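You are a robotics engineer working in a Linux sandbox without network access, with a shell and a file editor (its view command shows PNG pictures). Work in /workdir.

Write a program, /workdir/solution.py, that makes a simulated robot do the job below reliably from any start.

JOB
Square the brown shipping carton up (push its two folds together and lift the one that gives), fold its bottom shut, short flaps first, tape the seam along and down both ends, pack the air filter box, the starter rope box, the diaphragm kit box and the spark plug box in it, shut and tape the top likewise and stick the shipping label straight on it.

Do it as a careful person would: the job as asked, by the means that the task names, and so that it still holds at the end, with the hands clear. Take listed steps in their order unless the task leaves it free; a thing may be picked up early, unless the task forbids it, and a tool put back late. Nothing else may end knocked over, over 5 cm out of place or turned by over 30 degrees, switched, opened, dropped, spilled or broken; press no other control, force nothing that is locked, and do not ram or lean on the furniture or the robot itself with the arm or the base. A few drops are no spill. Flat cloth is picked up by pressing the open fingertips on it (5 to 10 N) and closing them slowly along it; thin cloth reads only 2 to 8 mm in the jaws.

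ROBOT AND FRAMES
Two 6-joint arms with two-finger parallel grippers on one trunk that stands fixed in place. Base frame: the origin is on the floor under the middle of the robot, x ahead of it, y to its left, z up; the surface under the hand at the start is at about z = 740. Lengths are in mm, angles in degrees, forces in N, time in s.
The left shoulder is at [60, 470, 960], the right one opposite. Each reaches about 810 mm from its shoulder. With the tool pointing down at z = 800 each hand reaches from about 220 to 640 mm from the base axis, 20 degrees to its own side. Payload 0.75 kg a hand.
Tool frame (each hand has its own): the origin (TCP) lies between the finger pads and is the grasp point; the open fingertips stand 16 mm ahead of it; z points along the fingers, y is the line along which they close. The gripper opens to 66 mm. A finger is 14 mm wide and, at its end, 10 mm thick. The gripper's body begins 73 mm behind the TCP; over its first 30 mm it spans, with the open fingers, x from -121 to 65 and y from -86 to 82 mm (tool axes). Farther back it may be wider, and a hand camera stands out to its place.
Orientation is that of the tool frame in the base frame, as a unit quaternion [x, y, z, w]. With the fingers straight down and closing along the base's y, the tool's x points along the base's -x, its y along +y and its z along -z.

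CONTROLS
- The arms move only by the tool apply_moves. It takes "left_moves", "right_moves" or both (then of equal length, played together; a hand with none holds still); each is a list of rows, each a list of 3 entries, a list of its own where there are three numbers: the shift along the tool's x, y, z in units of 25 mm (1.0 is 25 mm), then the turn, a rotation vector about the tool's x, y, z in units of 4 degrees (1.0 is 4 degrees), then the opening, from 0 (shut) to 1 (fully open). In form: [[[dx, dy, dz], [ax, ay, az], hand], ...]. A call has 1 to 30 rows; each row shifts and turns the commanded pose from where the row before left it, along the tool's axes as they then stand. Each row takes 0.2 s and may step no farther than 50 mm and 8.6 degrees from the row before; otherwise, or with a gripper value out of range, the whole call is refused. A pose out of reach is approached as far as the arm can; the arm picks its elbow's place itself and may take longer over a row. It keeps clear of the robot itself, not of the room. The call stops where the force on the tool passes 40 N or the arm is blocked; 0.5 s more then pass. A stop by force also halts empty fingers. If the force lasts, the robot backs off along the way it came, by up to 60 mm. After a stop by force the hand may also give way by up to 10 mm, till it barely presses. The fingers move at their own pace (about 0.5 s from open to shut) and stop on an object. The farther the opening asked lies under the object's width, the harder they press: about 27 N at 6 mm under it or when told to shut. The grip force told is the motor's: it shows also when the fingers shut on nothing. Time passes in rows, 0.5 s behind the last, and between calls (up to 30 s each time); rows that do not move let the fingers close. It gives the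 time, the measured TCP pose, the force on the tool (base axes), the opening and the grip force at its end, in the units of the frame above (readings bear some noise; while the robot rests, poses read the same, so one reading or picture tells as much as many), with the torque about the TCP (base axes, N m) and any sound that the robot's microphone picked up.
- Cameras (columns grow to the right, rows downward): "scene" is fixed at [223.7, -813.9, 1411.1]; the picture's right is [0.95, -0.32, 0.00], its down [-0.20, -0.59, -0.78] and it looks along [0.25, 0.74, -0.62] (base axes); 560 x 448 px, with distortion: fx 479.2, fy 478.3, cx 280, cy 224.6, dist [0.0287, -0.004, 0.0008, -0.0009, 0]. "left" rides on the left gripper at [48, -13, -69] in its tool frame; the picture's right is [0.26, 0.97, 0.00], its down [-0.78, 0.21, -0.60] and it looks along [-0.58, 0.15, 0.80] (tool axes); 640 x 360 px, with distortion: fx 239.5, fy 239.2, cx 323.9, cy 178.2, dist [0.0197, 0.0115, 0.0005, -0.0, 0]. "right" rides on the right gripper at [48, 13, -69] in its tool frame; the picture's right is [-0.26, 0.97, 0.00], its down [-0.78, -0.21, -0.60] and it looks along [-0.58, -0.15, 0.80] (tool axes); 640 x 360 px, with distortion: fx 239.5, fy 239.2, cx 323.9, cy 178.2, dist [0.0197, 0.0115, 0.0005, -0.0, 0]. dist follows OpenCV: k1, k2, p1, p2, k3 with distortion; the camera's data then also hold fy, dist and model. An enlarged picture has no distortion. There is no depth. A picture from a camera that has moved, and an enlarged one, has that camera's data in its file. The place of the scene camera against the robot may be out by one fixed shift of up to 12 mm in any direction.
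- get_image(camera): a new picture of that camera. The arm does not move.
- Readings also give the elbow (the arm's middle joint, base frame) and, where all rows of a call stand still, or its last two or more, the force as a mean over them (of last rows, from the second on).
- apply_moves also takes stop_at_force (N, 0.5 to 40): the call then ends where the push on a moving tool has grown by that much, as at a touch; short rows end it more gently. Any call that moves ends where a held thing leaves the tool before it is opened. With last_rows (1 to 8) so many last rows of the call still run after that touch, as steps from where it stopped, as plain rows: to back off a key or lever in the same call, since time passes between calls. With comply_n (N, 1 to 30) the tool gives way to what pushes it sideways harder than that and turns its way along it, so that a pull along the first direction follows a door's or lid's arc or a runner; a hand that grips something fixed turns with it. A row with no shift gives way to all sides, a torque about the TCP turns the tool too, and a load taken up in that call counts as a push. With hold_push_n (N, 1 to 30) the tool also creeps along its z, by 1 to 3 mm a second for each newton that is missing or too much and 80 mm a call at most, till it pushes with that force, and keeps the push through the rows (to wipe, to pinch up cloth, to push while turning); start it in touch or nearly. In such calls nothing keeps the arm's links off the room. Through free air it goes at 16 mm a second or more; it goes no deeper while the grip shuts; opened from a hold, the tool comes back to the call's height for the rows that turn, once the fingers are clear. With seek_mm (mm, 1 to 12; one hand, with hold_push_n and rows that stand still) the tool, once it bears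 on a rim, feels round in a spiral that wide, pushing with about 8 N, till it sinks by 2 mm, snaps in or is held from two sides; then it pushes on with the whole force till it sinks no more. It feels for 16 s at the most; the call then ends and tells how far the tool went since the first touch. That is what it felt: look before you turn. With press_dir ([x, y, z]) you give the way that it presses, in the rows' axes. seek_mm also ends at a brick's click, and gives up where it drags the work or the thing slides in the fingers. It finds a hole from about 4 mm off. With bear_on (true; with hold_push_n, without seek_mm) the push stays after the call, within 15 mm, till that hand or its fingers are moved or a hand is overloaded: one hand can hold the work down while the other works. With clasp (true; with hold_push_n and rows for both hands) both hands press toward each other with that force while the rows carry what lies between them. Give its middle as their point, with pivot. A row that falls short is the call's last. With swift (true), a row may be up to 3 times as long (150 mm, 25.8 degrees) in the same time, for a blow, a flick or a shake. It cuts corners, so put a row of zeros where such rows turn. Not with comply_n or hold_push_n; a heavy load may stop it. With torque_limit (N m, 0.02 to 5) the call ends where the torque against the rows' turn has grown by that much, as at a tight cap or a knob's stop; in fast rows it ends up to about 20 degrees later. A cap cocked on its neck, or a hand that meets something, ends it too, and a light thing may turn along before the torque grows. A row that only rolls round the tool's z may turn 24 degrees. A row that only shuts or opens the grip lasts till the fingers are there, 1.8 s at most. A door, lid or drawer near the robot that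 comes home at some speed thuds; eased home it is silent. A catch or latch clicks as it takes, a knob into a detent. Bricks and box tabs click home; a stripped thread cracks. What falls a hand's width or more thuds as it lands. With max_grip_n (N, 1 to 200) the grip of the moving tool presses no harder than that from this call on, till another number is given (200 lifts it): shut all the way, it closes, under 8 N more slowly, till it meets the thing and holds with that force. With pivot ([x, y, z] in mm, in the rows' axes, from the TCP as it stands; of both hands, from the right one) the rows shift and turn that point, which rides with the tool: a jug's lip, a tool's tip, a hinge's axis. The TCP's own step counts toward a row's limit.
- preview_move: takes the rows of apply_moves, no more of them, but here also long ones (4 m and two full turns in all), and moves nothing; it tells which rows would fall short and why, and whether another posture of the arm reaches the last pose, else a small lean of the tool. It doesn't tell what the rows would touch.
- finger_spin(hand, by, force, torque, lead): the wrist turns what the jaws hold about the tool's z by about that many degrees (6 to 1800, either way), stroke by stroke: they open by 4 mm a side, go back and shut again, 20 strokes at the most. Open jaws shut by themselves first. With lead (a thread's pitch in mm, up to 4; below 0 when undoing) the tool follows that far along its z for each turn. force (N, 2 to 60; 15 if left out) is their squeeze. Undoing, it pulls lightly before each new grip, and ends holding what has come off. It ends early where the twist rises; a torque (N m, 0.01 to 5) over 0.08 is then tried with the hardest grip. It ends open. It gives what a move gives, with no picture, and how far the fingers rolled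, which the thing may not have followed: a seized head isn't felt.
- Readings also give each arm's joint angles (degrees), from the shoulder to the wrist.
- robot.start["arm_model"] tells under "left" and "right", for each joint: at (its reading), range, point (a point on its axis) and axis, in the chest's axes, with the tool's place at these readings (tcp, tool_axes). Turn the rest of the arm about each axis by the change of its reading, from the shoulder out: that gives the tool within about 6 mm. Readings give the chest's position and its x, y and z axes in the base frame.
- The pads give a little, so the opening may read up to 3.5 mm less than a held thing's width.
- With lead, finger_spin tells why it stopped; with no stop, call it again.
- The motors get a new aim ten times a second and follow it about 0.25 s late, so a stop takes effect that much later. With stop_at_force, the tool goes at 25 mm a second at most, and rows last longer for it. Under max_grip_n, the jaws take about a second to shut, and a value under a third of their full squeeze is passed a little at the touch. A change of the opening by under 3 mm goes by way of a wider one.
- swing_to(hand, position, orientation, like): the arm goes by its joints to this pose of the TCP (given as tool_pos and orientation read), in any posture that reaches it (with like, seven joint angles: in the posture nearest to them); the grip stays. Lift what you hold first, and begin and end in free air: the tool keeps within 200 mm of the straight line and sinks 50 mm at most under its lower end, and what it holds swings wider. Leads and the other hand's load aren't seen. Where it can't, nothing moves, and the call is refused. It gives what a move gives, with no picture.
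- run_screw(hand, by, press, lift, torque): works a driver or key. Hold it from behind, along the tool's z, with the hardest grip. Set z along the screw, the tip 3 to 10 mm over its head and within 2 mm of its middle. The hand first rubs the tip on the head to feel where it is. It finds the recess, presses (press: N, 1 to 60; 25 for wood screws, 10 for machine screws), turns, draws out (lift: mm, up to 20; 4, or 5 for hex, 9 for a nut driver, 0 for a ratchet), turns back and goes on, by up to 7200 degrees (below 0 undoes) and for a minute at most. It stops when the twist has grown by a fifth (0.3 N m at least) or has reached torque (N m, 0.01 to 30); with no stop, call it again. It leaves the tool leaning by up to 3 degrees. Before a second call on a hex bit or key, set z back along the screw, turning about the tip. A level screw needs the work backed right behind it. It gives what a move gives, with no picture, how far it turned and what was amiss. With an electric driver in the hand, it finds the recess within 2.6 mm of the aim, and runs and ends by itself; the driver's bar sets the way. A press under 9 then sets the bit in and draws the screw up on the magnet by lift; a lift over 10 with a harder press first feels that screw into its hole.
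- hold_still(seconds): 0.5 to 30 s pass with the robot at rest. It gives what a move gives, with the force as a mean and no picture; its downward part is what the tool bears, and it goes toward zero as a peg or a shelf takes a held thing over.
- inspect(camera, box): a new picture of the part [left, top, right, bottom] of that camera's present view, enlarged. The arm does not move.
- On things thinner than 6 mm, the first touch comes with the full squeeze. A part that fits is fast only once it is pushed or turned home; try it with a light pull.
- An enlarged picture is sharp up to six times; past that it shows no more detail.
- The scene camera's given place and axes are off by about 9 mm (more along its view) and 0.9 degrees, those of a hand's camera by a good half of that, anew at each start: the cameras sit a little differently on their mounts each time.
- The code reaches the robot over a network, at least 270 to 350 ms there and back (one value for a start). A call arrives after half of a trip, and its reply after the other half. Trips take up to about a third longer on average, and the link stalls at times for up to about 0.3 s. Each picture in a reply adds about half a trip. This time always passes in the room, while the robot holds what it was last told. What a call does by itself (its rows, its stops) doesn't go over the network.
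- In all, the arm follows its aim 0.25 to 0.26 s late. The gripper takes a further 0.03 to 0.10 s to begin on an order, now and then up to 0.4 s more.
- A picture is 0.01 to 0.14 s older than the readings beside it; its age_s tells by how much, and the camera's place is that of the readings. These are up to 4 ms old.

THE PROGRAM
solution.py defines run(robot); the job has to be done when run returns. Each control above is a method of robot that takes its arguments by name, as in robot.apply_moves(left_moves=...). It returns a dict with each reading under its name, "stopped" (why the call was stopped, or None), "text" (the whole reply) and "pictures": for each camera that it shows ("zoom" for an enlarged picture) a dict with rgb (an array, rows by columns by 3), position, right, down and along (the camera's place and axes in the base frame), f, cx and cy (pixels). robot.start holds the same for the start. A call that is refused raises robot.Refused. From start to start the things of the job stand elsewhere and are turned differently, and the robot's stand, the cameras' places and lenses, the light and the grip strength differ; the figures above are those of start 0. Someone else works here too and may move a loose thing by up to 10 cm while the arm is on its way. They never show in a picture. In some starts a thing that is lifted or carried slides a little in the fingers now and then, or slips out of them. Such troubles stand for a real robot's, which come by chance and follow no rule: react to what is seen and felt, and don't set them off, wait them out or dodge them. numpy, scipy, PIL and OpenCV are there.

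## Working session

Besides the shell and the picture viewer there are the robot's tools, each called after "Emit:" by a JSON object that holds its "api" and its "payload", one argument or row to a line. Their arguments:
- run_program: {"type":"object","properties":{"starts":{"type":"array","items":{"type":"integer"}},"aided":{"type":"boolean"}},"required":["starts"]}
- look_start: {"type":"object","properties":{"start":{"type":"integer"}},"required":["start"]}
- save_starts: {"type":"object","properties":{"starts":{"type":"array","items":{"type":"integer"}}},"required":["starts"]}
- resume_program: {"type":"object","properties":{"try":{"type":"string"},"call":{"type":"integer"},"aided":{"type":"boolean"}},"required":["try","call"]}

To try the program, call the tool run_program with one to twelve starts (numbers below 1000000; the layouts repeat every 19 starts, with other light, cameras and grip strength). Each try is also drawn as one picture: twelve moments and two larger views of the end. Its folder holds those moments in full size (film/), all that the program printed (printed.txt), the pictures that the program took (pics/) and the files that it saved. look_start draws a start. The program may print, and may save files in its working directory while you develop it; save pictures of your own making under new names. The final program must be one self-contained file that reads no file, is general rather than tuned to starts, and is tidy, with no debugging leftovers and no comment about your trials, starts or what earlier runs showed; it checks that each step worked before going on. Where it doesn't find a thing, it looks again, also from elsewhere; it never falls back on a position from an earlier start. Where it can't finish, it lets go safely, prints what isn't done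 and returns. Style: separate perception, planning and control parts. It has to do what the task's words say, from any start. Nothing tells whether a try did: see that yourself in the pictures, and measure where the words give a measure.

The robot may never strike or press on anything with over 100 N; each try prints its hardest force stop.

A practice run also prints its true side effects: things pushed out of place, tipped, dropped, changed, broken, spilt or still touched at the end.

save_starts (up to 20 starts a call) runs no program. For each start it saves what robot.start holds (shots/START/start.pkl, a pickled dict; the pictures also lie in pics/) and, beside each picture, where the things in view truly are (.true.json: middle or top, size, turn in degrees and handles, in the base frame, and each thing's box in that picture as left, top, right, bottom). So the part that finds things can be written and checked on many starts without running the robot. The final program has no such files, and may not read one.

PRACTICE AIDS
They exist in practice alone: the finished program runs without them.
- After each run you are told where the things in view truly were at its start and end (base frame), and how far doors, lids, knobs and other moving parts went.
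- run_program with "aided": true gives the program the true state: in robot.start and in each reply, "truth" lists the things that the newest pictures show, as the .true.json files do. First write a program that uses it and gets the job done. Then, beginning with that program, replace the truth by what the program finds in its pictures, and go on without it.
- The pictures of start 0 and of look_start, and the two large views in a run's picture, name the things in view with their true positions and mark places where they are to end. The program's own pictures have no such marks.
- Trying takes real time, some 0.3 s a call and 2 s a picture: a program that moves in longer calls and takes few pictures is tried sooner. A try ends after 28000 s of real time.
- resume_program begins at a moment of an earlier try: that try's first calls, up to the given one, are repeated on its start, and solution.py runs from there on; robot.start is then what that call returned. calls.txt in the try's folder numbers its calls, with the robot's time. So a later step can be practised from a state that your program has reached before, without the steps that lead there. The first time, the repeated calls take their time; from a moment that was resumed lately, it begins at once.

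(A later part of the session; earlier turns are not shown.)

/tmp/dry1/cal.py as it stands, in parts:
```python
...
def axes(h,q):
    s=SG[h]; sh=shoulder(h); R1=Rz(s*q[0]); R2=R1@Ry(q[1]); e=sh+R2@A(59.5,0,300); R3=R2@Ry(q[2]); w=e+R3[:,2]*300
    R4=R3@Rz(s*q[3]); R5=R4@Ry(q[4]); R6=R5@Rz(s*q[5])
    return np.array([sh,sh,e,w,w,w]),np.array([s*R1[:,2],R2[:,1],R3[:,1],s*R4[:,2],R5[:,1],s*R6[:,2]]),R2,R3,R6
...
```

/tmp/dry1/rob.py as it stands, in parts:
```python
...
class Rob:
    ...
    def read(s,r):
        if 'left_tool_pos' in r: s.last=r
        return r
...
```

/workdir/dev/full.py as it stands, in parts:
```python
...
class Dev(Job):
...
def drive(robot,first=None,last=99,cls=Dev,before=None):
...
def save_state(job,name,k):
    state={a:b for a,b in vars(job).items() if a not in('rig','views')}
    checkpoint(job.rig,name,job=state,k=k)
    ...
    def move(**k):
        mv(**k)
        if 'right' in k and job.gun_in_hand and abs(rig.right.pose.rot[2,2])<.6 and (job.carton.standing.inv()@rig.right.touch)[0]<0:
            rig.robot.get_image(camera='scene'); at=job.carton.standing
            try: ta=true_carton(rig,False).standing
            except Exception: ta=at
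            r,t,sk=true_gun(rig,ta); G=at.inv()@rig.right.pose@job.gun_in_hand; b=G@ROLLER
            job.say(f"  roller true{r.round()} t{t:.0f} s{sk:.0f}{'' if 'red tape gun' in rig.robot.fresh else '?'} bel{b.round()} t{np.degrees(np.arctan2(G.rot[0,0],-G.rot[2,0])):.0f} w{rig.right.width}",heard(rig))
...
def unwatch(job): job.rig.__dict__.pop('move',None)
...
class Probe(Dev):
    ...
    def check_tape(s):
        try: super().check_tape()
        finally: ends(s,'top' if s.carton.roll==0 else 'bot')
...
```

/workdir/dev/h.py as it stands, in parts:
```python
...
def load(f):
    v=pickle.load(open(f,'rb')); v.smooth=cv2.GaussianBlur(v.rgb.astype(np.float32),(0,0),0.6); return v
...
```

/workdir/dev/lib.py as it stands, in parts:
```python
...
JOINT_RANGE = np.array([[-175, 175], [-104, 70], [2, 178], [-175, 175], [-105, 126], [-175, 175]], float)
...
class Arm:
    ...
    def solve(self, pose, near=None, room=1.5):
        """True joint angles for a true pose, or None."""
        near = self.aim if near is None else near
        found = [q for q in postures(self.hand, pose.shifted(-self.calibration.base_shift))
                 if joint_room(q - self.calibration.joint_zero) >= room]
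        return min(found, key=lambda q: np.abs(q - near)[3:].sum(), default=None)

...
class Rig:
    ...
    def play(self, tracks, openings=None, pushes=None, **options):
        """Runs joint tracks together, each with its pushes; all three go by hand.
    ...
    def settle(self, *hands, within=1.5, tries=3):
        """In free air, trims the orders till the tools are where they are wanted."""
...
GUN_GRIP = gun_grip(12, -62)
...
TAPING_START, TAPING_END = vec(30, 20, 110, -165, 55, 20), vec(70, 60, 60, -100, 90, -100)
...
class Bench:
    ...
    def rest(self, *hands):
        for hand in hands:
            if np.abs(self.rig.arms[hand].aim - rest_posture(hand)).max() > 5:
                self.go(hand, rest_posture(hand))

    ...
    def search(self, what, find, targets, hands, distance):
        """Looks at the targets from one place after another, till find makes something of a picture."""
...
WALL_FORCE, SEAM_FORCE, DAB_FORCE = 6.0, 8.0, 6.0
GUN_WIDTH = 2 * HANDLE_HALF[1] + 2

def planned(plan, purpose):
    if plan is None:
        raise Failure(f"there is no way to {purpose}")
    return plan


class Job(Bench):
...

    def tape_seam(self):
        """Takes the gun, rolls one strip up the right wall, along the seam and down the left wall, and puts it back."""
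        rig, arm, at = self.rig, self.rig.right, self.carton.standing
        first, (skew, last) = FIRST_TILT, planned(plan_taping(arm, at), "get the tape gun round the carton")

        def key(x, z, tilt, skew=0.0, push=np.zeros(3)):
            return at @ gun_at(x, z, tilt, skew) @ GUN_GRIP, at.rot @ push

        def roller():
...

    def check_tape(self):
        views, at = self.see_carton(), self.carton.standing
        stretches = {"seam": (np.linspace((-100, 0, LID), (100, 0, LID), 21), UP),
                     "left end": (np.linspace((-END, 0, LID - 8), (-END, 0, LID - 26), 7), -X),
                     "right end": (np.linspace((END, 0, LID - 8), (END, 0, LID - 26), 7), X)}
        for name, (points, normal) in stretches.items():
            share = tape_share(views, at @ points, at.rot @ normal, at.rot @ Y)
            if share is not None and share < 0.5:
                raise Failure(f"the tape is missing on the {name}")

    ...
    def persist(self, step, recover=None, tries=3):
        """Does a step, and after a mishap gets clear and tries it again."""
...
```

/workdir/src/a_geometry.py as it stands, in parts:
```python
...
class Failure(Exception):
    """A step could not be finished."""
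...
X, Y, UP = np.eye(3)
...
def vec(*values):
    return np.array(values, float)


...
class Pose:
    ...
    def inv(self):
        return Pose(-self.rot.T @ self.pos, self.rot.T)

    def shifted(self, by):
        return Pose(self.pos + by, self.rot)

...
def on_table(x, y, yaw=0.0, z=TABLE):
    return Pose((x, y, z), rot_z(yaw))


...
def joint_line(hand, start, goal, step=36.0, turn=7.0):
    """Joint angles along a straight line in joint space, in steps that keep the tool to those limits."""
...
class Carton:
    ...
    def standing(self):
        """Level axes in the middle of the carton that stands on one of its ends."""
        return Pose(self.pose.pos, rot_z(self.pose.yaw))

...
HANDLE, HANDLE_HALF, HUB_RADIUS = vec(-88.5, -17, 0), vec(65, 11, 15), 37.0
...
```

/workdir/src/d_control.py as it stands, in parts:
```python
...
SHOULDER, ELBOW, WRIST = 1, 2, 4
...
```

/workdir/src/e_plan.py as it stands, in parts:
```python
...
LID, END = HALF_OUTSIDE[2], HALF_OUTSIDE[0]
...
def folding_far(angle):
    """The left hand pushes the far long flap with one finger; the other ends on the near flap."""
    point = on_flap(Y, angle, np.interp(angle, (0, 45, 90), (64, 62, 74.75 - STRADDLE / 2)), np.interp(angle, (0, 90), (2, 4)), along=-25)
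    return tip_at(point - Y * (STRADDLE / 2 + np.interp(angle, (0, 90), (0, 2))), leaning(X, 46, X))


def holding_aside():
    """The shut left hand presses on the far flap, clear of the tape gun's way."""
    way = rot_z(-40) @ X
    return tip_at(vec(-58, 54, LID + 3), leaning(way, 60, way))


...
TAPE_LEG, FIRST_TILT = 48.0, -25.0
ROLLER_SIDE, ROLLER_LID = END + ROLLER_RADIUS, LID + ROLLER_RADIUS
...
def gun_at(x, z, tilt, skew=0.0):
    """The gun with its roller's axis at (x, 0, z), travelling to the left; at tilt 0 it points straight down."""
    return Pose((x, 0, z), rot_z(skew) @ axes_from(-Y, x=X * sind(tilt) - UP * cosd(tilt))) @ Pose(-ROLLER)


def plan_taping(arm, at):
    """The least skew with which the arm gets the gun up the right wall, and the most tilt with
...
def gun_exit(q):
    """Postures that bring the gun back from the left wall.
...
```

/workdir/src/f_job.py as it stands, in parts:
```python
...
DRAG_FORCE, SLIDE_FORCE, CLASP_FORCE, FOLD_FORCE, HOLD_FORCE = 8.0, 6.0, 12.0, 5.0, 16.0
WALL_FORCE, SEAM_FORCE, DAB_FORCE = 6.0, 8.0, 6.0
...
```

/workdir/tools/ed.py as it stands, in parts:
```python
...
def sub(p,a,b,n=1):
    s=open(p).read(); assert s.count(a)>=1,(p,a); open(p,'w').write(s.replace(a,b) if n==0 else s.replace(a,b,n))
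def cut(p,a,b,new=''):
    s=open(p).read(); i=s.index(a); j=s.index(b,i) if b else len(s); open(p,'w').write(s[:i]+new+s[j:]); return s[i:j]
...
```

```bash
cd /workdir; sed -n 1,110p dev/h.py; python3 - <<'E'
import json,glob
f=sorted(glob.glob('/workdir/shots/0/pics/*scene*true.json')+glob.glob('/workdir/shots/0/*scene*true.json'))
print(f)
t=json.load(open(f[0]))
for x in (t if isinstance(t,list) else t.get('things',t)):
    if 'gun' in str(x): print(x)
E
```

```text
"""development harness"""
import pickle,os,sys,time,glob
import numpy as np
np.set_printoptions(precision=1,suppress=True,linewidth=200)
import lib
from lib import *
DRY=False
class Counted:
    def __init__(s,robot,n=0):
        s._r=robot; s.heard=[]; s.n=n; s.start=robot.start; s.Refused=robot.Refused; s.truth={}; s._t(robot.start); s.log=open('log.txt','a')
    def _t(s,r):
        for t in r.get('truth',[]) or []: s.truth[t['name'].replace('brown shipping carton ','').replace('brown shipping ','')]=t
        s.fresh={t['name'].replace('brown shipping carton ','').replace('brown shipping ','') for t in r.get('truth',[]) or []}
    def __getattr__(s,k):
        f=getattr(s._r,k)
        def g(**kw):
            s.n+=1
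            try: r=f(**kw)
            except s.Refused as e:
                s.log.write(f"#{s.n} {k} REFUSED {e} {str(kw)[:300]}\n"); s.log.flush(); print('REFUSED',s.n,k,str(e)[:200]); raise
            s._t(r)
            if 'left_tool_pos' in r:
                o={a:b for a,b in kw.items() if not a.endswith('_moves')}
                s.log.write(f"#{s.n} {k} {o} rows={[len(kw[a]) for a in kw if a.endswith('_moves')]} t={r['t']} L{r['left_tool_pos']} F{r['left_contact_force']} w{r['left_width']} R{r['right_tool_pos']} F{r['right_contact_force']} w{r['right_width']} stop={r['stopped']} q{[round(a) for h in HANDS for a in np.delete(r[h+'_joint angles'],2)]} g{r['left_finger_force']},{r['right_finger_force']}\n")
                extra=[l for l in r['text'].split('\n') if not l.startswith(('left_','right_','chest','t:','truth')) and l.strip() and 'joints allow' not in l]
                if any('out of reach' in l for l in extra): print('SHORT',s.n,[l for l in extra if 'out of reach' in l][0][-110:])
                s.heard+=[f'{s.n}:'+l[7:] for l in extra if l.startswith('heard')]
                if extra: s.log.write('   '+' | '.join(extra)[:600]+'\n')
            else: s.log.write(f"#{s.n} {k} {kw}\n")
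            s.log.flush()
            return r
        return g
def checkpoint(rig,name,**state):
    rig.wait(0.5); rb=rig.robot; rig.robot=None; rep=rig.reply; rig.reply=None
    pickle.dump(dict(rig=rig,n=rb.n,t=rep['t'],state=state,truth=rb.truth),open(f'ck_{name}.pkl','wb')); rig.robot=rb; rig.reply=rep
    print('CK',name,os.path.basename(os.getcwd()),'call',rb.n,'t',rep['t'])
def begin(robot,name='*'):
    """fresh rig, or that of the checkpoint that matches the resumed moment"""
    if robot.start['t']<0.01: return Rig(Counted(robot)),None
    st=os.path.basename(os.getcwd()).split('_')[1]
    for f in sorted(glob.glob(f'/workdir/runs/*_{st}*/ck_{name}.pkl'),reverse=True):
        d=pickle.load(open(f,'rb'))
        if abs(d['t']-robot.start['t'])<40 and all(np.abs(d['rig'].arms[h].read.pos-robot.start[h+'_tool_pos']).max()<4.0 for h in HANDS):
            rig=d['rig']
            for a in rig.arms.values():
                for k,v in vars(Arm(a.hand,robot.start)).items(): a.__dict__.setdefault(k,v)
                if a.push is None: a.push=np.zeros(3)
            rig.sounds=[]
            rig.robot=Counted(robot,d['n']); rig.robot.truth={**d['truth'],**rig.robot.truth}; rig.take(robot.start); print('resumed',f[14:]); return rig,d['state']
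    raise SystemExit(f"no checkpoint at t={robot.start['t']}")
def keep(name,view,rig=None):
    sm=view.smooth; view.smooth=None; view.__dict__.pop("masks",None)
    if rig: view.truth={k:rig.robot.truth[k] for k in rig.robot.fresh}
    pickle.dump(view,open(name+'.view','wb')); view.smooth=sm; return view
def load(f):
    v=pickle.load(open(f,'rb')); v.smooth=cv2.GaussianBlur(v.rgb.astype(np.float32),(0,0),0.6); return v
def show(rig,tag='',hs=HANDS):
    for h in hs:
        a=rig.arms[h]; print(f"{tag} t={rig.reply['t']} {h[0]} p{a.pose.pos} d{a.pose.pos-a.goal.pos} r{rotvec_of(a.pose.rot@a.goal.rot.T)} F{a.force} w{a.width}",rig.reply['stopped'] or '')
def angles(rig):
    T=rig.robot.truth; o=[]
    for k in ('right wall','left wall','back wall'):
        if k in rig.robot.fresh: o.append(f"{k[0]}W={T[k]['now']:.0f}")
    for e in ('bottom','top'):
        o.append(e[0].upper()+'['+' '.join(f"{s[0]}{T[f'{s} {e} flap']['now']:.0f}" for s in ('left','right','front','back') if f'{s} {e} flap' in rig.robot.fresh)+']')
    c=T.get('carton')
    if c: o.append(f"c{[int(v) for v in c['centre']]} y{c['yaw']:.0f} t{c['tilt']}"+('' if 'carton' in rig.robot.fresh else '?'))
    return ' '.join(o)
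def zoom(rig,hand,v,p,half=53):
    c=v.project(p); c=np.clip(c,(half,half*9/16),(640-half,360-half*9/16)); return rig.look(hand,[c[0]-half,c[1]-half*9/16,c[0]+half,c[1]+half*9/16])
def gun_truth(rig):
    g=rig.robot.truth['red tape gun']; return g
def true_carton(rig,look=True):
    """carton from truth: any walls in view"""
    if look: rig.look('scene')
    T=rig.robot.truth; fr=rig.robot.fresh; pts=[]
    names={'front':'carton','left':'left wall','right':'right wall','back':'back wall'}
    th=[(180-T[n]['now'] if w=='back' else T[n]['now']) for w,n in names.items() if n in fr and w!='front']
    flaps={(w,e):T[f'{w} {en} flap']['now'] for w in WALLS for e,en in((BOTTOM,'bottom'),(TOP,'top')) if f'{w} {en} flap' in T}
    c=Carton(Pose(),np.mean(th) if th else 90,flaps); Pn=c.panels()
    for w,n in names.items():
        if n in fr: pts.append((Pn[w][0].pos,T[n]['centre']))
        for e,en in((BOTTOM,'bottom'),(TOP,'top')):
            n=f'{w} {en} flap'
            if n in fr: pts+= [(Pn[w,e][0].pos,T[n]['centre']),(c.flap(w,e).pos,T[n]['pivot'])]
    A,B=np.array(pts,float).transpose(1,0,2); R=Rotation.align_vectors(B-B.mean(0),A-A.mean(0))[0].as_matrix()
    c.pose=Pose(B.mean(0)-R@A.mean(0),R); c.rms=np.abs(c.pose@A-B).max(); return c
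def tell(c):
    R=c.pose.rot; return f"K{c.pose.pos.round().astype(int)} y{c.pose.yaw:.0f} Z{np.round(R[:2,2]*57.3).astype(int)} c{c.corner:.0f} "+' '.join(f"{'BT'[e>0]}[{' '.join(f'{c.flaps[w,e]:.0f}' for w in WALLS)}]" for e in(BOTTOM,TOP))
def heard(rig):
    h,rig.robot.heard=rig.robot.heard,[]; return ' '.join(h)
def cal14():
    d=pickle.load(open('/workdir/runs/056_start14/ck_lspot.pkl','rb')); C={h:d['rig'].arms[h].calibration for h in HANDS}; V={}
    for f in glob.glob('/workdir/runs/008_start14/*.view'):
        v=load(f); v.pose=C[v.hand].camera(v.told,v.read,v.joints); V[os.path.basename(f)[:-5]]=v
    return V
def dots(im,v,pts,col=(255,255,0),s=1):
    for p in v.project(np.reshape(pts,(-1,3))):
        if np.abs(p).max()<3000: cv2.circle(im,tuple(((p+.5)*s).astype(int).tolist()),1,col,-1)
def edges_of(pose,half,n=12):
    c=corners(np.asarray(half,float)); return pose@np.concatenate([np.linspace(c[i],c[i^k],n) for i in range(8) for k in(1,2,4) if i<i^k])
def sheet(ims,cols,size=None):
    if size: ims=[cv2.resize(i,size,interpolation=cv2.INTER_AREA) for i in ims]
    ims=list(ims)+[ims[0]*0]*(-len(ims)%cols); cv2.imwrite('/workdir/v/a.png',cv2.vconcat([cv2.hconcat(ims[k:k+cols]) for k in range(0,len(ims),cols)]))
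['/workdir/shots/0/pics/000_scene.true.json']
```

```bash
cd /workdir; ls runs | tr '\n' ' ' | cut -c1-1500; echo; python3 - <<'E'
import re,glob
for d in sorted(glob.glob('runs/0[56]*_start*')):
    try: L=open(d+'/log.txt').read().splitlines()
    except: continue
    try: N=open(d+'/notes.txt').read()
    except: N=''
    rows=[]
    for i,l in enumerate(L):
        m=re.search(r'^#(\d+) .*R(\[.*?\]) F(\[.*?\]) w(\S+) stop=(\S+).*q\[(.*?)\]( g\S+)?',l)
        if m and 21<float(m.group(4))<28 and float(m.group(6).split(', ')[6])>74:
            h=re.search(r'heard: ([a-z, ]*)',L[i+1]) if i+1<len(L) and L[i+1].startswith('  ') else None
            q=m.group(6).split(', ')
            rows.append(f"{m.group(1)}:w{m.group(4)} q{q[7]},{q[8]} z{eval(m.group(2))[2]:.0f} Fy{eval(m.group(3))[1]:.0f}{'!' if m.group(5)!='None' else ''}{'<'+h.group(1).replace(', ','+').strip()+'>' if h else ''}")
    if rows: print(d[5:],re.findall(r'missing on the (\w+)',N),'\n   ',' | '.join(rows[:12]))
E
```

```text
002_start1 003_start0 004_start14 005_start14 005_start6 006_start14 006_start15 007_start14 008_start14 009_start14 010_start14 011_start14 012_start14 013_start14 014_start14 015_start14 016_start14 017_start14 018_start14 019_start14 020_start14 021_start14 022_start14 023_start14 024_start14 025_start14 026_start14 027_start14 028_start14 029_start14 030_start14 031_start14 032_start14 033_start14 034_start14 035_start14 036_start14 037_start14 038_start14 039_start14 040_start14 041_start14 042_start14 043_start14 044_start14 045_start14 046_start14 047_start14 048_start14 049_start14 050_start14 051_start14 052_start14 053_start14 054_start14 055_start14 056_start14 057_start14 058_start14 060_start1 060_start13 060_start14 060_start3 060_start9 061_start1 061_start13 061_start14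 061_start3 062_start13 063_start19 063_start21 063_start22 063_start23 063_start24 063_start26 063_start28 063_start36 064_start2 064_start3 065_start36 066_start36 067_start21 067_start22 067_start23 067_start28 068_start19 068_start22 068_start23 068_start28 

068_start19 [] 
    302:w21.7 q48,54 z1077 Fy-6<rip+rip> | 304:w21.7 q49,54 z1068 Fy-2 | 306:w21.7 q51,51 z1065 Fy-11 | 308:w21.7 q51,54 z1050 Fy20 | 310:w21.7 q51,55 z1042 Fy24 | 312:w21.7 q51,57 z1030 Fy29 | 314:w22.1 q50,59 z1020 Fy33<rip> | 316:w22.0 q50,59 z1016 Fy34 | 318:w22.2 q50,62 z1015 Fy9 | 320:w22.2 q51,58 z1030 Fy-9 | 322:w22.2 q51,58 z1030 Fy-7 | 323:w22.2 q51,58 z1029 Fy-7
068_start22 [] 
    265:w21.9 q48,54 z1081 Fy-8<rip+rip> | 267:w21.9 q51,52 z1066 Fy-6 | 269:w21.9 q50,55 z1047 Fy23 | 271:w22.3 q50,57 z1038 Fy27<rip> | 273:w22.5 q50,59 z1027 Fy30<rip> | 275:w22.7 q50,60 z1022 Fy33 | 277:w22.7 q50,62 z1021 Fy9 | 279:w22.7 q51,58 z1032 Fy-8 | 281:w22.7 q51,58 z1032 Fy-7 | 282:w22.7 q51,58 z1031 Fy-6 | 620:w21.8 q60,47 z1002 Fy-11<rip+rip> | 622:w21.8 q63,44 z988 Fy-10
068_start23 ['left', 'left'] 
    338:w21.8 q51,49 z1084 Fy-11<rip+rip> | 340:w21.8 q53,47 z1069 Fy-9 | 342:w22.0 q53,51 z1045 Fy25 | 344:w22.7 q53,53 z1035 Fy29 | 346:w22.7 q52,55 z1029 Fy7 | 348:w22.7 q54,52 z1036 Fy-10 | 350:w22.7 q54,52 z1036 Fy-8 | 351:w22.7 q54,51 z1035 Fy-7 | 421:w21.8 q52,46 z1077 Fy-9<rip+rip> | 423:w21.8 q54,45 z1064 Fy-10 | 425:w21.8 q54,48 z1046 Fy22 | 427:w22.1 q54,50 z1035 Fy28
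```

```bash
cd /workdir; python3 - <<'E'
import re,glob
for d in sorted(glob.glob('runs/06[0-7]_start*')):
    try: L=open(d+'/log.txt').read().splitlines()
    except: continue
    try: N=open(d+'/notes.txt').read()
    except: N=''
    rows=[]
    for i,l in enumerate(L):
        m=re.search(r'^#(\d+) .*R(\[.*?\]) F(\[.*?\]) w(\S+) stop=(\S+)',l)
        if m and 21<float(m.group(4))<28 and eval(m.group(2))[1]>150:
            h=re.search(r'heard: ([a-z, ]*)',L[i+1]) if i+1<len(L) and L[i+1].startswith('  ') else None
            p=eval(m.group(2))
            rows.append(f"{m.group(1)}:w{m.group(4)} y{p[1]:.0f} z{p[2]:.0f} F{eval(m.group(3))[1]:.0f}{'!' if m.group(5)!='None' else ''}{'<'+h.group(1).replace(', ','+').strip()+'>' if h else ''}")
    if rows: print(d[5:],re.findall(r'missing on the (\w+)',N),'\n   ',' | '.join(rows[:18]))
E
grep -n "roller" runs/06[3-7]*/notes.txt | cut -c1-200 | head -20
```

```text
061_start1 [] 
    251:w22.0 y207 z1073 F-9<rip+rip> | 252:w24.1 y200 z1064 F17<rip> | 253:w24.8 y196 z1028 F6<snap> | 254:w24.6 y207 z1024 F-10 | 255:w24.6 y207 z1025 F-10 | 256:w24.7 y208 z1025 F-8 | 462:w21.7 y216 z996 F-10<rip+rip> | 463:w23.3 y212 z983 F17<rip> | 464:w24.5 y207 z947 F-6<rip+snap+rip> | 465:w24.5 y218 z948 F-11 | 466:w24.5 y219 z948 F-11 | 467:w24.5 y219 z948 F-10
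061_start13 [] 
    279:w21.8 y218 z1096 F-12<rip+rip> | 280:w25.7 y209 z1075 F23<rip+snap> | 281:w27.5 y208 z1043 F-2! | 282:w26.8 y209 z1043 F-2 | 283:w27.9 y205 z1053 F15 | 284:w26.2 y212 z1070 F-12 | 285:w26.1 y212 z1070 F-11 | 286:w26.1 y212 z1070 F-8 | 504:w21.8 y216 z1024 F-8<rip+rip> | 505:w25.2 y208 z1014 F17<rip> | 506:w26.0 y201 z983 F2<snap> | 507:w26.0 y210 z974 F-12 | 508:w25.9 y210 z974 F-10 | 509:w25.9 y210 z974 F-8
061_start14 [] 
    233:w21.8 y204 z1077 F-9<rip+rip> | 234:w23.8 y199 z1069 F14<rip> | 235:w24.1 y196 z1029 F6<rip> | 236:w24.2 y206 z1027 F-10 | 237:w24.2 y207 z1027 F-7 | 238:w24.2 y207 z1027 F-7 | 448:w21.7 y216 z1002 F-10<rip+rip> | 449:w23.2 y213 z994 F18<rip> | 450:w23.6 y212 z953 F-5<rip+snap+rip> | 451:w23.7 y223 z953 F-12 | 452:w23.7 y223 z953 F-10 | 453:w23.7 y224 z953 F-9
063_start19 [] 
    250:w23.6 y194 z1083 F-17 | 252:w22.0 y192 z1077 F12 | 254:w21.9 y156 z1043 F2 | 256:w24.5 y164 z1038 F-14
063_start23 ['left', 'left'] 
    274:w22.1 y187 z1080 F-9<rip+rip> | 276:w22.3 y185 z1079 F16 | 278:w21.9 y196 z1058 F13 | 280:w21.9 y194 z1032 F-10 | 282:w21.9 y195 z1032 F-8 | 283:w21.9 y195 z1031 F-6 | 369:w21.9 y175 z1085 F-8<rip+rip> | 371:w22.0 y162 z1070 F11 | 377:w24.1 y150 z1045 F-6 | 378:w24.1 y150 z1045 F-5 | 481:w21.7 y177 z1075 F-9<rip+rip> | 483:w23.7 y171 z1064 F15<rip> | 485:w24.9 y165 z1026 F6<rip> | 487:w24.9 y176 z1026 F-9 | 489:w24.9 y177 z1026 F-8 | 490:w24.9 y177 z1026 F-7 | 736:w21.7 y194 z1008 F-11<rip+rip> | 738:w24.2 y188 z996 F16<rip>
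063_start24 [] 
    269:w21.8 y196 z1069 F-5<rip+rip> | 271:w24.0 y190 z1056 F15<rip> | 273:w24.7 y184 z1018 F5<snap+rip+snap> | 275:w24.7 y196 z1018 F-8 | 277:w24.7 y196 z1018 F-8 | 278:w24.7 y196 z1018 F-6
063_start26 [] 
    254:w21.8 y198 z1080 F-8<rip+rip> | 256:w24.8 y188 z1067 F16<rip> | 258:w25.6 y184 z1032 F5<snap> | 260:w25.6 y193 z1030 F-9 | 262:w25.5 y193 z1030 F-7 | 263:w25.5 y194 z1030 F-6 | 512:w21.9 y202 z1005 F-10<rip+rip> | 514:w24.5 y195 z993 F15<rip> | 516:w25.4 y189 z957 F-3<rip+snap+rip> | 518:w25.4 y200 z956 F-10 | 520:w25.4 y200 z956 F-8 | 521:w25.3 y201 z955 F-7
063_start36 [] 
    255:w21.8 y192 z1076 F-8<rip+rip> | 257:w23.4 y186 z1067 F16<rip> | 259:w24.1 y183 z1031 F6<rip> | 261:w24.2 y195 z1029 F-9 | 263:w24.2 y195 z1029 F-6 | 264:w24.2 y195 z1029 F-5 | 523:w21.8 y203 z1004 F-11<rip+rip> | 525:w24.3 y197 z981 F22<rip> | 527:w24.8 y194 z956 F-4<rip+snap+rip> | 529:w24.8 y204 z956 F-11 | 531:w24.8 y205 z956 F-9 | 532:w24.8 y205 z956 F-8
runs/063_start19/notes.txt:51:[235 t532 c43]   roller true[143.  50.  10.] t-26 s12 bel[142.   0.   6.] t-25 w21.6 
runs/063_start19/notes.txt:52:[237 t534 c43]   roller true[128.  49.   6.] t-24 s12 bel[120.   2.   7.] t-27 w22.2 
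runs/063_start19/notes.txt:53:[239 t537 c43]   roller true[127.  47.  39.] t-22 s10 bel[109.  -1.  48.] t-28 w23.1 
runs/063_start19/notes.txt:54:[241 t542 c43]   roller true[97. 43. 68.] t-8 s5 bel[97.  0. 68.] t-8 w21.6 
runs/063_start19/notes.txt:55:[243 t544 c43]   roller true[94. 43. 66.] t-8 s5 bel[97.  3. 64.] t-7 w21.6 
runs/063_start19/notes.txt:56:[245 t548 c43]   roller true[38. 42. 65.] t1 s6 bel[40.  2. 64.] t2 w21.6 
runs/063_start19/notes.txt:57:[249 t559 c43]   roller true[-44.  42.  65.] t28 s3 bel[-55.   6.  62.] t25 w22.5 
runs/063_start19/notes.txt:58:[251 t566 c43]   roller true[-61.  49.  90.] t61 s-1 bel[-88.  20.  67.] t53 w23.6 
runs/063_start19/notes.txt:59:[253 t568 c43]   roller true[-61.  45.  88.] t62 s-1 bel[-70.  17.  81.] t61 w22.0 
runs/063_start19/notes.txt:60:[255 t574 c43]   roller true[-18.  40.  65.] t65 s-0 bel[-25.  16.  59.] t65 w21.9 
runs/063_start19/notes.txt:61:[257 t576 c44]   roller true[-18.  42.  68.] t68 s-2 bel[-46.  17.  37.] t58 w24.5 
runs/063_start23/notes.txt:59:[257 t590 c83]   roller true[143.   5.   8.] t-16 s1 bel[146.   2.   5.] t-15 w22.0 
runs/063_start23/notes.txt:60:[261 t595 c83]   roller true[125.   3.  10.] t-14 s2 bel[116.   1.  11.] t-16 w22.5 260:rip
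runs/063_start23/notes.txt:61:[263 t598 c83]   roller true[124.   2.  44.] t-11 s0 bel[102.  -1.  52.] t-18 w23.5 262:rip
runs/063_start23/notes.txt:62:[265 t602 c83]   roller true[96.  7. 72.] t-8 s1 bel[97.  0. 72.] t-8 w22.1 
runs/063_start23/notes.txt:63:[267 t604 c83]   roller true[95.  7. 65.] t-8 s0 bel[96.  1. 64.] t-7 w22.2 266:rip
runs/063_start23/notes.txt:64:[269 t608 c83]   roller true[36.  9. 64.] t0 s1 bel[38.  1. 64.] t1 w22.1 268:rip, rip
runs/063_start23/notes.txt:65:[273 t619 c84]   roller true[-78.   4.  63.] t21 s1 bel[-75.  -0.  64.] t22 w22.1 272:rip, rip, rip
runs/063_start23/notes.txt:66:[275 t626 c84]   roller true[-127.   -3.   53.] t49 s3 bel[-127.   -1.   54.] t50 w22.1 274:rip, rip
runs/063_start23/notes.txt:67:[277 t628 c84]   roller true[-121.   -6.   57.] t51 s4 bel[-116.   -1.   64.] t54 w22.3 
```

```bash
cd /workdir/dev; cat > t_w.py <<'E'
from h import *
for run,ck,z0 in (('068_start23','s4',866),('068_start19','s11',792),('068_start22','s11',792)):
    d=pickle.load(open(f'../runs/{run}/ck_{ck}.pkl','rb')); arm=d['rig'].right; print(run,d['n'],arm.calibration.joint_zero)
    at=on_table(424,-32,-65,z0); sk,last=plan_taping(arm,at)
    def Q(x,z,t): return arm.solve(at@gun_at(x,z,t)@GUN_GRIP,TAPING_END)
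    q0=Q(-127,40,last); print(last,q0,JOINT_RANGE[3:].tolist())
    for x,z in ((-127,20),(-127,4),(-117,40),(-107,40),(-97,40),(-107,20),(-97,20),(-107,4)):
        t=next((t for t in np.arange(last-6,last+35,.5) if Q(x,z,t) is not None and Q(x,z,t)[1]>=q0[1]),None)
        print('  ',x,z,t,t and Q(x,z,t))
E
python3 t_w.py; grep -n "CK s4\|CK s11" ../runs/068_start*/notes.txt
```

```text
068_start23 270 [ 0.7  0.3 -0.4 -1.3 -2.1 -1.3]
52 [  80.3   56.7   41.2 -107.4   48.1 -125. ] [[-175.0, 175.0], [-105.0, 126.0], [-175.0, 175.0]]
   -127 20 50.5 [  80.1   56.8   44.4 -110.4   49.3 -119.2]
   -127 4 49.0 [  79.9   56.8   46.9 -112.7   50.3 -114.4]
   -117 40 56.0 [  80.2   56.7   42.7 -108.    47.8 -127.4]
   -107 40 60.5 [  80.1   57.    43.9 -108.6   47.5 -130.3]
   -97 40 64.5 [  80.    56.9   45.9 -109.5   47.4 -132.3]
   -107 20 58.0 [  79.9   56.8   47.3 -111.8   48.8 -123.6]
   -97 20 62.0 [  79.7   56.9   48.7 -112.5   48.6 -125.9]
   -107 4 56.0 [  79.6   56.8   49.7 -114.1   49.8 -118.4]
068_start19 499 [ 0.2  0.2 -0.3 -0.9  1.5  1.9]
52 [  80.3   61.3   46.4 -115.    51.7 -113.1] [[-175.0, 175.0], [-105.0, 126.0], [-175.0, 175.0]]
   -127 20 49.5 [  80.    61.5   49.1 -117.5   53.2 -107.1]
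   -127 4 47.0 [  79.7   61.5   51.5 -119.4   54.6 -101.7]
   -117 40 55.5 [  80.2   61.4   47.7 -115.7   51.5 -115.2]
   -107 40 59.0 [  80.    61.4   49.  -116.4   51.3 -117.2]
   -97 40 62.5 [  79.8   61.5   50.4 -117.1   51.2 -119.1]
   -107 20 56.0 [  79.7   61.6   51.5 -118.8   52.9 -110.9]
   -97 20 59.0 [  79.5   61.4   53.1 -119.6   52.8 -112.3]
   -107 4 53.0 [  79.3   61.4   54.  -120.8   54.3 -105.1]
068_start22 462 [ 1.3  0.3 -0.4 -0.9 -2.3 -2.1]
52 [  80.3   62.    45.  -114.6   51.4 -113.8] [[-175.0, 175.0], [-105.0, 126.0], [-175.0, 175.0]]
   -127 20 49.5 [  80.    62.2   47.8 -117.1   52.9 -107.7]
   -127 4 47.0 [  79.6   62.2   50.3 -119.1   54.3 -102.3]
   -117 40 55.5 [  80.1   62.1   46.3 -115.3   51.2 -115.9]
   -107 40 59.0 [  80.    62.1   47.7 -116.    51.  -117.9]
   -97 40 62.5 [  79.8   62.1   49.2 -116.8   50.9 -119.7]
   -107 20 56.0 [  79.6   62.2   50.3 -118.4   52.5 -111.5]
   -97 20 59.0 [  79.4   62.1   51.9 -119.3   52.4 -112.8]
   -107 4 53.5 [  79.3   62.4   52.3 -120.3   53.8 -106.4]
../runs/068_start19/notes.txt:58:[230 t485 c39] CK s4 call 230
../runs/068_start19/notes.txt:121:[499 t1054 c91] CK s11 call 499
../runs/068_start22/notes.txt:49:[194 t426 c61] CK s4 call 194
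../runs/068_start22/notes.txt:110:[462 t1012 c128] CK s11 call 462
../runs/068_start23/notes.txt:80:[270 t582 c53] CK s4 call 270
```

```bash
cd /workdir; cp -r src dev/src_bak_5; cat tools/ed.py; PYTHONPATH=tools python3 - <<'E'
from ed import *
cut(J,'    def tape_seam(self):','    def check_tape(self):','''    def rolling(self, x, z, tilt, skew=0.0, push=np.zeros(3)):
        """The station that has the gun's roller there, in the standing carton's axes."""
        at = self.carton.standing
        return at @ gun_at(x, z, tilt, skew) @ GUN_GRIP, at.rot @ push

    @property
    def roller(self):
        return self.carton.standing.inv() @ self.rig.right.touch

    def tape_right_end(self, skew):
        rig, key = self.rig, functools.partial(self.rolling, tilt=FIRST_TILT, skew=skew)
        low, press = LID - TAPE_LEG, -WALL_FORCE * X
        rig.move(right=[key(ROLLER_SIDE + 18, low)])
        rig.settle("right")
        rig.move(right=[key(ROLLER_SIDE, low), key(ROLLER_SIDE, low, push=press)], step=5)
        wall = self.roller[0]
        rig.move(right=[key(wall, low, push=press), key(wall, LID - 5, push=press)], step=6)

    def tape_lid(self, skew):
        """Rolls along the seam, while the left hand gets out of the way and goes on holding the flaps."""
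        rig, at, key, press = self.rig, self.carton.standing, self.rolling, -SEAM_FORCE * UP
        rig.move(right=[key(ROLLER_SIDE, LID, FIRST_TILT, skew, -1.5 * X), key(ROLLER_SIDE - 4, ROLLER_LID + 6, FIRST_TILT + 5, skew),
                        key(END - 15, ROLLER_LID + 3, -8, skew / 2)], step=6)
        rig.move(right=[key(END - 17, ROLLER_LID - 3, -8, skew / 2), key(END - 22, ROLLER_LID - 3, -8, skew / 2, press)], step=6)
        top = self.roller[2]
        rig.move(right=[key(END - 24, top, -8, skew / 2, press), key(30, top, 0, 0, press)], step=8)
        if self.roller[0] > 80:
            raise Failure("the tape gun is stuck on the carton")
        rig.move(left=[at @ folding_far(90).shifted(15 * UP), at @ holding_aside().shifted(20 * UP)], openings={"left": 0})
        rig.move(left=[(at @ holding_aside(), -4 * UP), (at @ holding_aside(), -HOLD_FORCE * UP)], step=6)
        rig.move(right=[key(-END + 35, top, 22, 0, press)], step=8)

    def tape_left_end(self, tilt):
        """Rolls over the edge, presses till the gun pries the fingers, and rolls down the wall."""
        rig, arm, key, press, top = self.rig, self.rig.right, self.rolling, -SEAM_FORCE * UP, self.roller[2]

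        def roll_to(x, z):
            """The shoulder cannot lift out here, so the gun is tilted further instead."""
            for more in np.arange(0, 25, 0.5):
                posture = arm.solve(key(x, z, tilt + more)[0])
                if posture is not None and posture[SHOULDER] >= arm.aim[SHOULDER]:
                    return rig.move(right=[key(x, z, tilt + more)], step=5, partly=True)

        rig.move(right=[key(-END, top, 32, 0, press), key(2 - ROLLER_SIDE, top - 2, tilt - 8, 0, press / 3),
                        key(-ROLLER_SIDE, top - 16, tilt - 2)], step=6, turn=4)
        for outside in -ROLLER_SIDE - np.arange(0, 22, 7):
            rig.move(right=[key(outside, top - 24, tilt)], step=6, partly=True)
            if self.roller[2] < top - 16:
                break
        else:
            raise Failure("the tape gun does not get over the carton's edge")
        width, level = arm.width, self.roller[2]
        for wall in outside + np.arange(16, 47, 6):
            roll_to(wall, level)
            if arm.width > width + PRY:
                break
        roll_to(wall, top - TAPE_LEG)

    def withdraw_gun(self):
        """Takes the gun off the left wall, which cuts the tape."""
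        arm = self.rig.right
        way = [arm.aim] + gun_exit(arm.aim)
        self.rig.play({"right": [q for a, b in zip(way, way[1:]) for q in joint_line("right", a, b, step=25)]})

    def tape_seam(self):
        """Takes the gun, rolls one strip up the right wall, along the seam and down the left wall, and puts it back."""
        at, free = self.carton.standing, functools.partial(self.free_hand, "right")
        skew, tilt = planned(plan_taping(self.rig.right, at), "get the tape gun round the carton")
        self.persist(functools.partial(self.take_gun, at @ gun_at(ROLLER_SIDE + 30, LID - TAPE_LEG + 25, FIRST_TILT, skew)), free, tries=6)
        self.tape_right_end(skew)
        self.tape_lid(skew)
        self.tape_left_end(tilt)
        self.rig.move(left=[at @ holding_aside().shifted(by) for by in (vec(0, 0, 0), vec(0, 8, 10), vec(-15, 45, 45))], step=12)
        self.rest("left")
        self.withdraw_gun()
        self.persist(self.return_gun, free, tries=4)

''')
sub(J,'GUN_WIDTH = 2 * HANDLE_HALF[1] + 2','GUN_WIDTH, PRY = 2 * HANDLE_HALF[1] + 2, 1.6')
E
cat > solution.py <<'E'
import sys; sys.path.insert(0,'/workdir/dev')
from full import *
class Stop(Exception): pass
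class P(Probe):
    def tape_left_end(s,tilt):
        unwatch(s); save_state(s,'edge',4); raise Stop
def run(robot): drive(robot,cls=P,last=4)
E
sed -n 1,3p runs/068_start23/calls.txt; sed -n 268,272p runs/068_start23/calls.txt
```

```text
A,B,C,D,P,J=['/workdir/src/'+n for n in ('a_geometry.py','b_camera.py','c_things.py','d_control.py','e_plan.py','f_job.py')]
def sub(p,a,b,n=1):
    s=open(p).read(); assert s.count(a)>=1,(p,a); open(p,'w').write(s.replace(a,b) if n==0 else s.replace(a,b,n))
def cut(p,a,b,new=''):
    s=open(p).read(); i=s.index(a); j=s.index(b,i) if b else len(s); open(p,'w').write(s[:i]+new+s[j:]); return s[i:j]
import atexit,os
atexit.register(lambda:os.system('sh /workdir/tools/build.sh'))
1 2.8 s apply_moves
2 5.5 s apply_moves
3 8.4 s apply_moves
268 578.9 s apply_moves
269 579.1 s get_image
270 581.7 s hold_still
271 582.8 s apply_moves
272 583.1 s get_image
```

Emit:
{"api": "resume_program", "payload": {
  "try": "068_start23",
  "call": 270,
  "aided": true
}}

```text
start 23: the program crashed; ended at 576 s after 0 calls; force stops 1, the hardest at 42 N; side effects: none; picture: runs/069_start23/film.png
truly, at the start (base frame, mm): brown shipping carton middle [405.0, -45.0, 742.0], turned -90.0 degrees; air filter box middle [497.0, 237.0, 757.0], turned -8.0 degrees; brown shipping carton inside top [360.0, -45.0, 818.0], turned -90.0 degrees; starter rope box middle [595.0, -95.0, 755.0], turned 134.0 degrees; diaphragm kit box middle [326.0, 189.0, 751.0], turned 74.0 degrees; spark plug box middle [634.0, 227.0, 753.0], turned 100.0 degrees; shipping label middle [605.0, -270.0, 815.0], turned -90.0 degrees; brown shipping carton back wall middle [405.0, -195.0, 751.0], turned to 178.0 degrees (shut 90.0, open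 0.0); brown shipping carton back bottom flap middle [316.0, -195.0, 751.0], turned to 0.0 degrees (shut 90.0, open 0.0); brown shipping carton right wall middle [405.0, -230.0, 744.0], turned to 2.0 degrees (shut 90.0, open 0.0); brown shipping carton right bottom flap middle [320.0, -230.0, 744.0], turned to -0.0 degrees (shut 90.0, open 0.0); brown shipping carton back top flap middle [494.0, -195.0, 751.0], turned to 0.0 degrees (shut 90.0, open 0.0); brown shipping carton right top flap middle [490.0, -230.0, 744.0], turned to -0.0 degrees (shut 90.0, open 0.0); brown shipping carton front bottom flap middle [316.0, -45.0, 742.0], turned to 0.0 degrees (shut 90.0, open 0.0); brown shipping carton left wall middle [405.0, -10.0, 748.0], turned to 2.0 degrees (shut 90.0, open 0.0); brown shipping carton left bottom flap middle [320.0, -10.0, 748.0], turned to 0.0 degrees (shut 90.0, open 0.0)
truly, at the end (base frame, mm): brown shipping carton middle [351.0, -74.0, 742.0], turned -91.0 degrees; air filter box middle [378.0, 340.0, 757.0], turned 89.0 degrees; brown shipping carton inside top [306.0, -73.0, 818.0], turned -91.0 degrees; starter rope box middle [465.0, 356.0, 755.0], turned -1.0 degrees; diaphragm kit box middle [299.0, 318.0, 751.0], turned 90.0 degrees; spark plug box middle [479.0, 288.0, 753.0], turned 0.0 degrees; shipping label middle [605.0, -270.0, 815.0], turned -90.0 degrees; brown shipping carton back bottom flap middle [260.0, -222.0, 755.0], turned to -0.0 degrees (shut 90.0, open 0.0); brown shipping carton back wall middle [348.0, -223.0, 755.0], turned to 176.5 degrees (shut 90.0, open 0.0); brown shipping carton left bottom flap middle [267.0, -37.0, 750.0], turned to -0.2 degrees (shut 90.0, open 0.0); brown shipping carton left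 wall middle [352.0, -39.0, 750.0], turned to 3.5 degrees (shut 90.0, open 0.0); brown shipping carton right wall middle [348.0, -259.0, 746.0], turned to 3.5 degrees (shut 90.0, open 0.0); brown shipping carton front bottom flap middle [262.0, -72.0, 742.0], turned to 0.4 degrees (shut 90.0, open 0.0); brown shipping carton left top flap middle [437.0, -40.0, 750.0], turned to -0.2 degrees (shut 90.0, open 0.0); brown shipping carton back top flap middle [437.0, -225.0, 755.0], turned to 0.0 degrees (shut 90.0, open 0.0); brown shipping carton right top flap middle [433.0, -260.0, 747.0], turned to 0.4 degrees (shut 90.0, open 0.0)
truly, parts that move: brown shipping carton back wall turns from 90 (shut) to 0 (open) degrees: 178 at the start, 159 to 178 on the way, 176.5 at the end; brown shipping carton back bottom flap turns from 90 (shut) to 0 (open) degrees: 0 at the start, 0 to 0 on the way, -0 at the end; brown shipping carton right wall turns from 90 (shut) to 0 (open) degrees: 2 at the start, 2 to 21 on the way, 3.5 at the end; brown shipping carton right bottom flap turns from 90 (shut) to 0 (open) degrees: -0 at the start, -0 to 0.4 on the way, 0.3 at the end; brown shipping carton back top flap turns from 90 (shut) to 0 (open) degrees: 0 at the start, 0 to 0 on the way, 0 at the end; brown shipping carton right top flap turns from 90 (shut) to 0 (open) degrees: -0 at the start, -0 to 0.4 on the way, 0.4 at the end; brown shipping carton front bottom flap turns from 90 (shut) to 0 (open) degrees: 0 at the start, 0 to 0.6 on the way, 0.4 at the end; brown shipping carton left wall turns from 90 (shut) to 0 (open) degrees: 2 at the start, 2 to 21 on the way, 3.5 at the end
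no checkpoint at t=575.8
```

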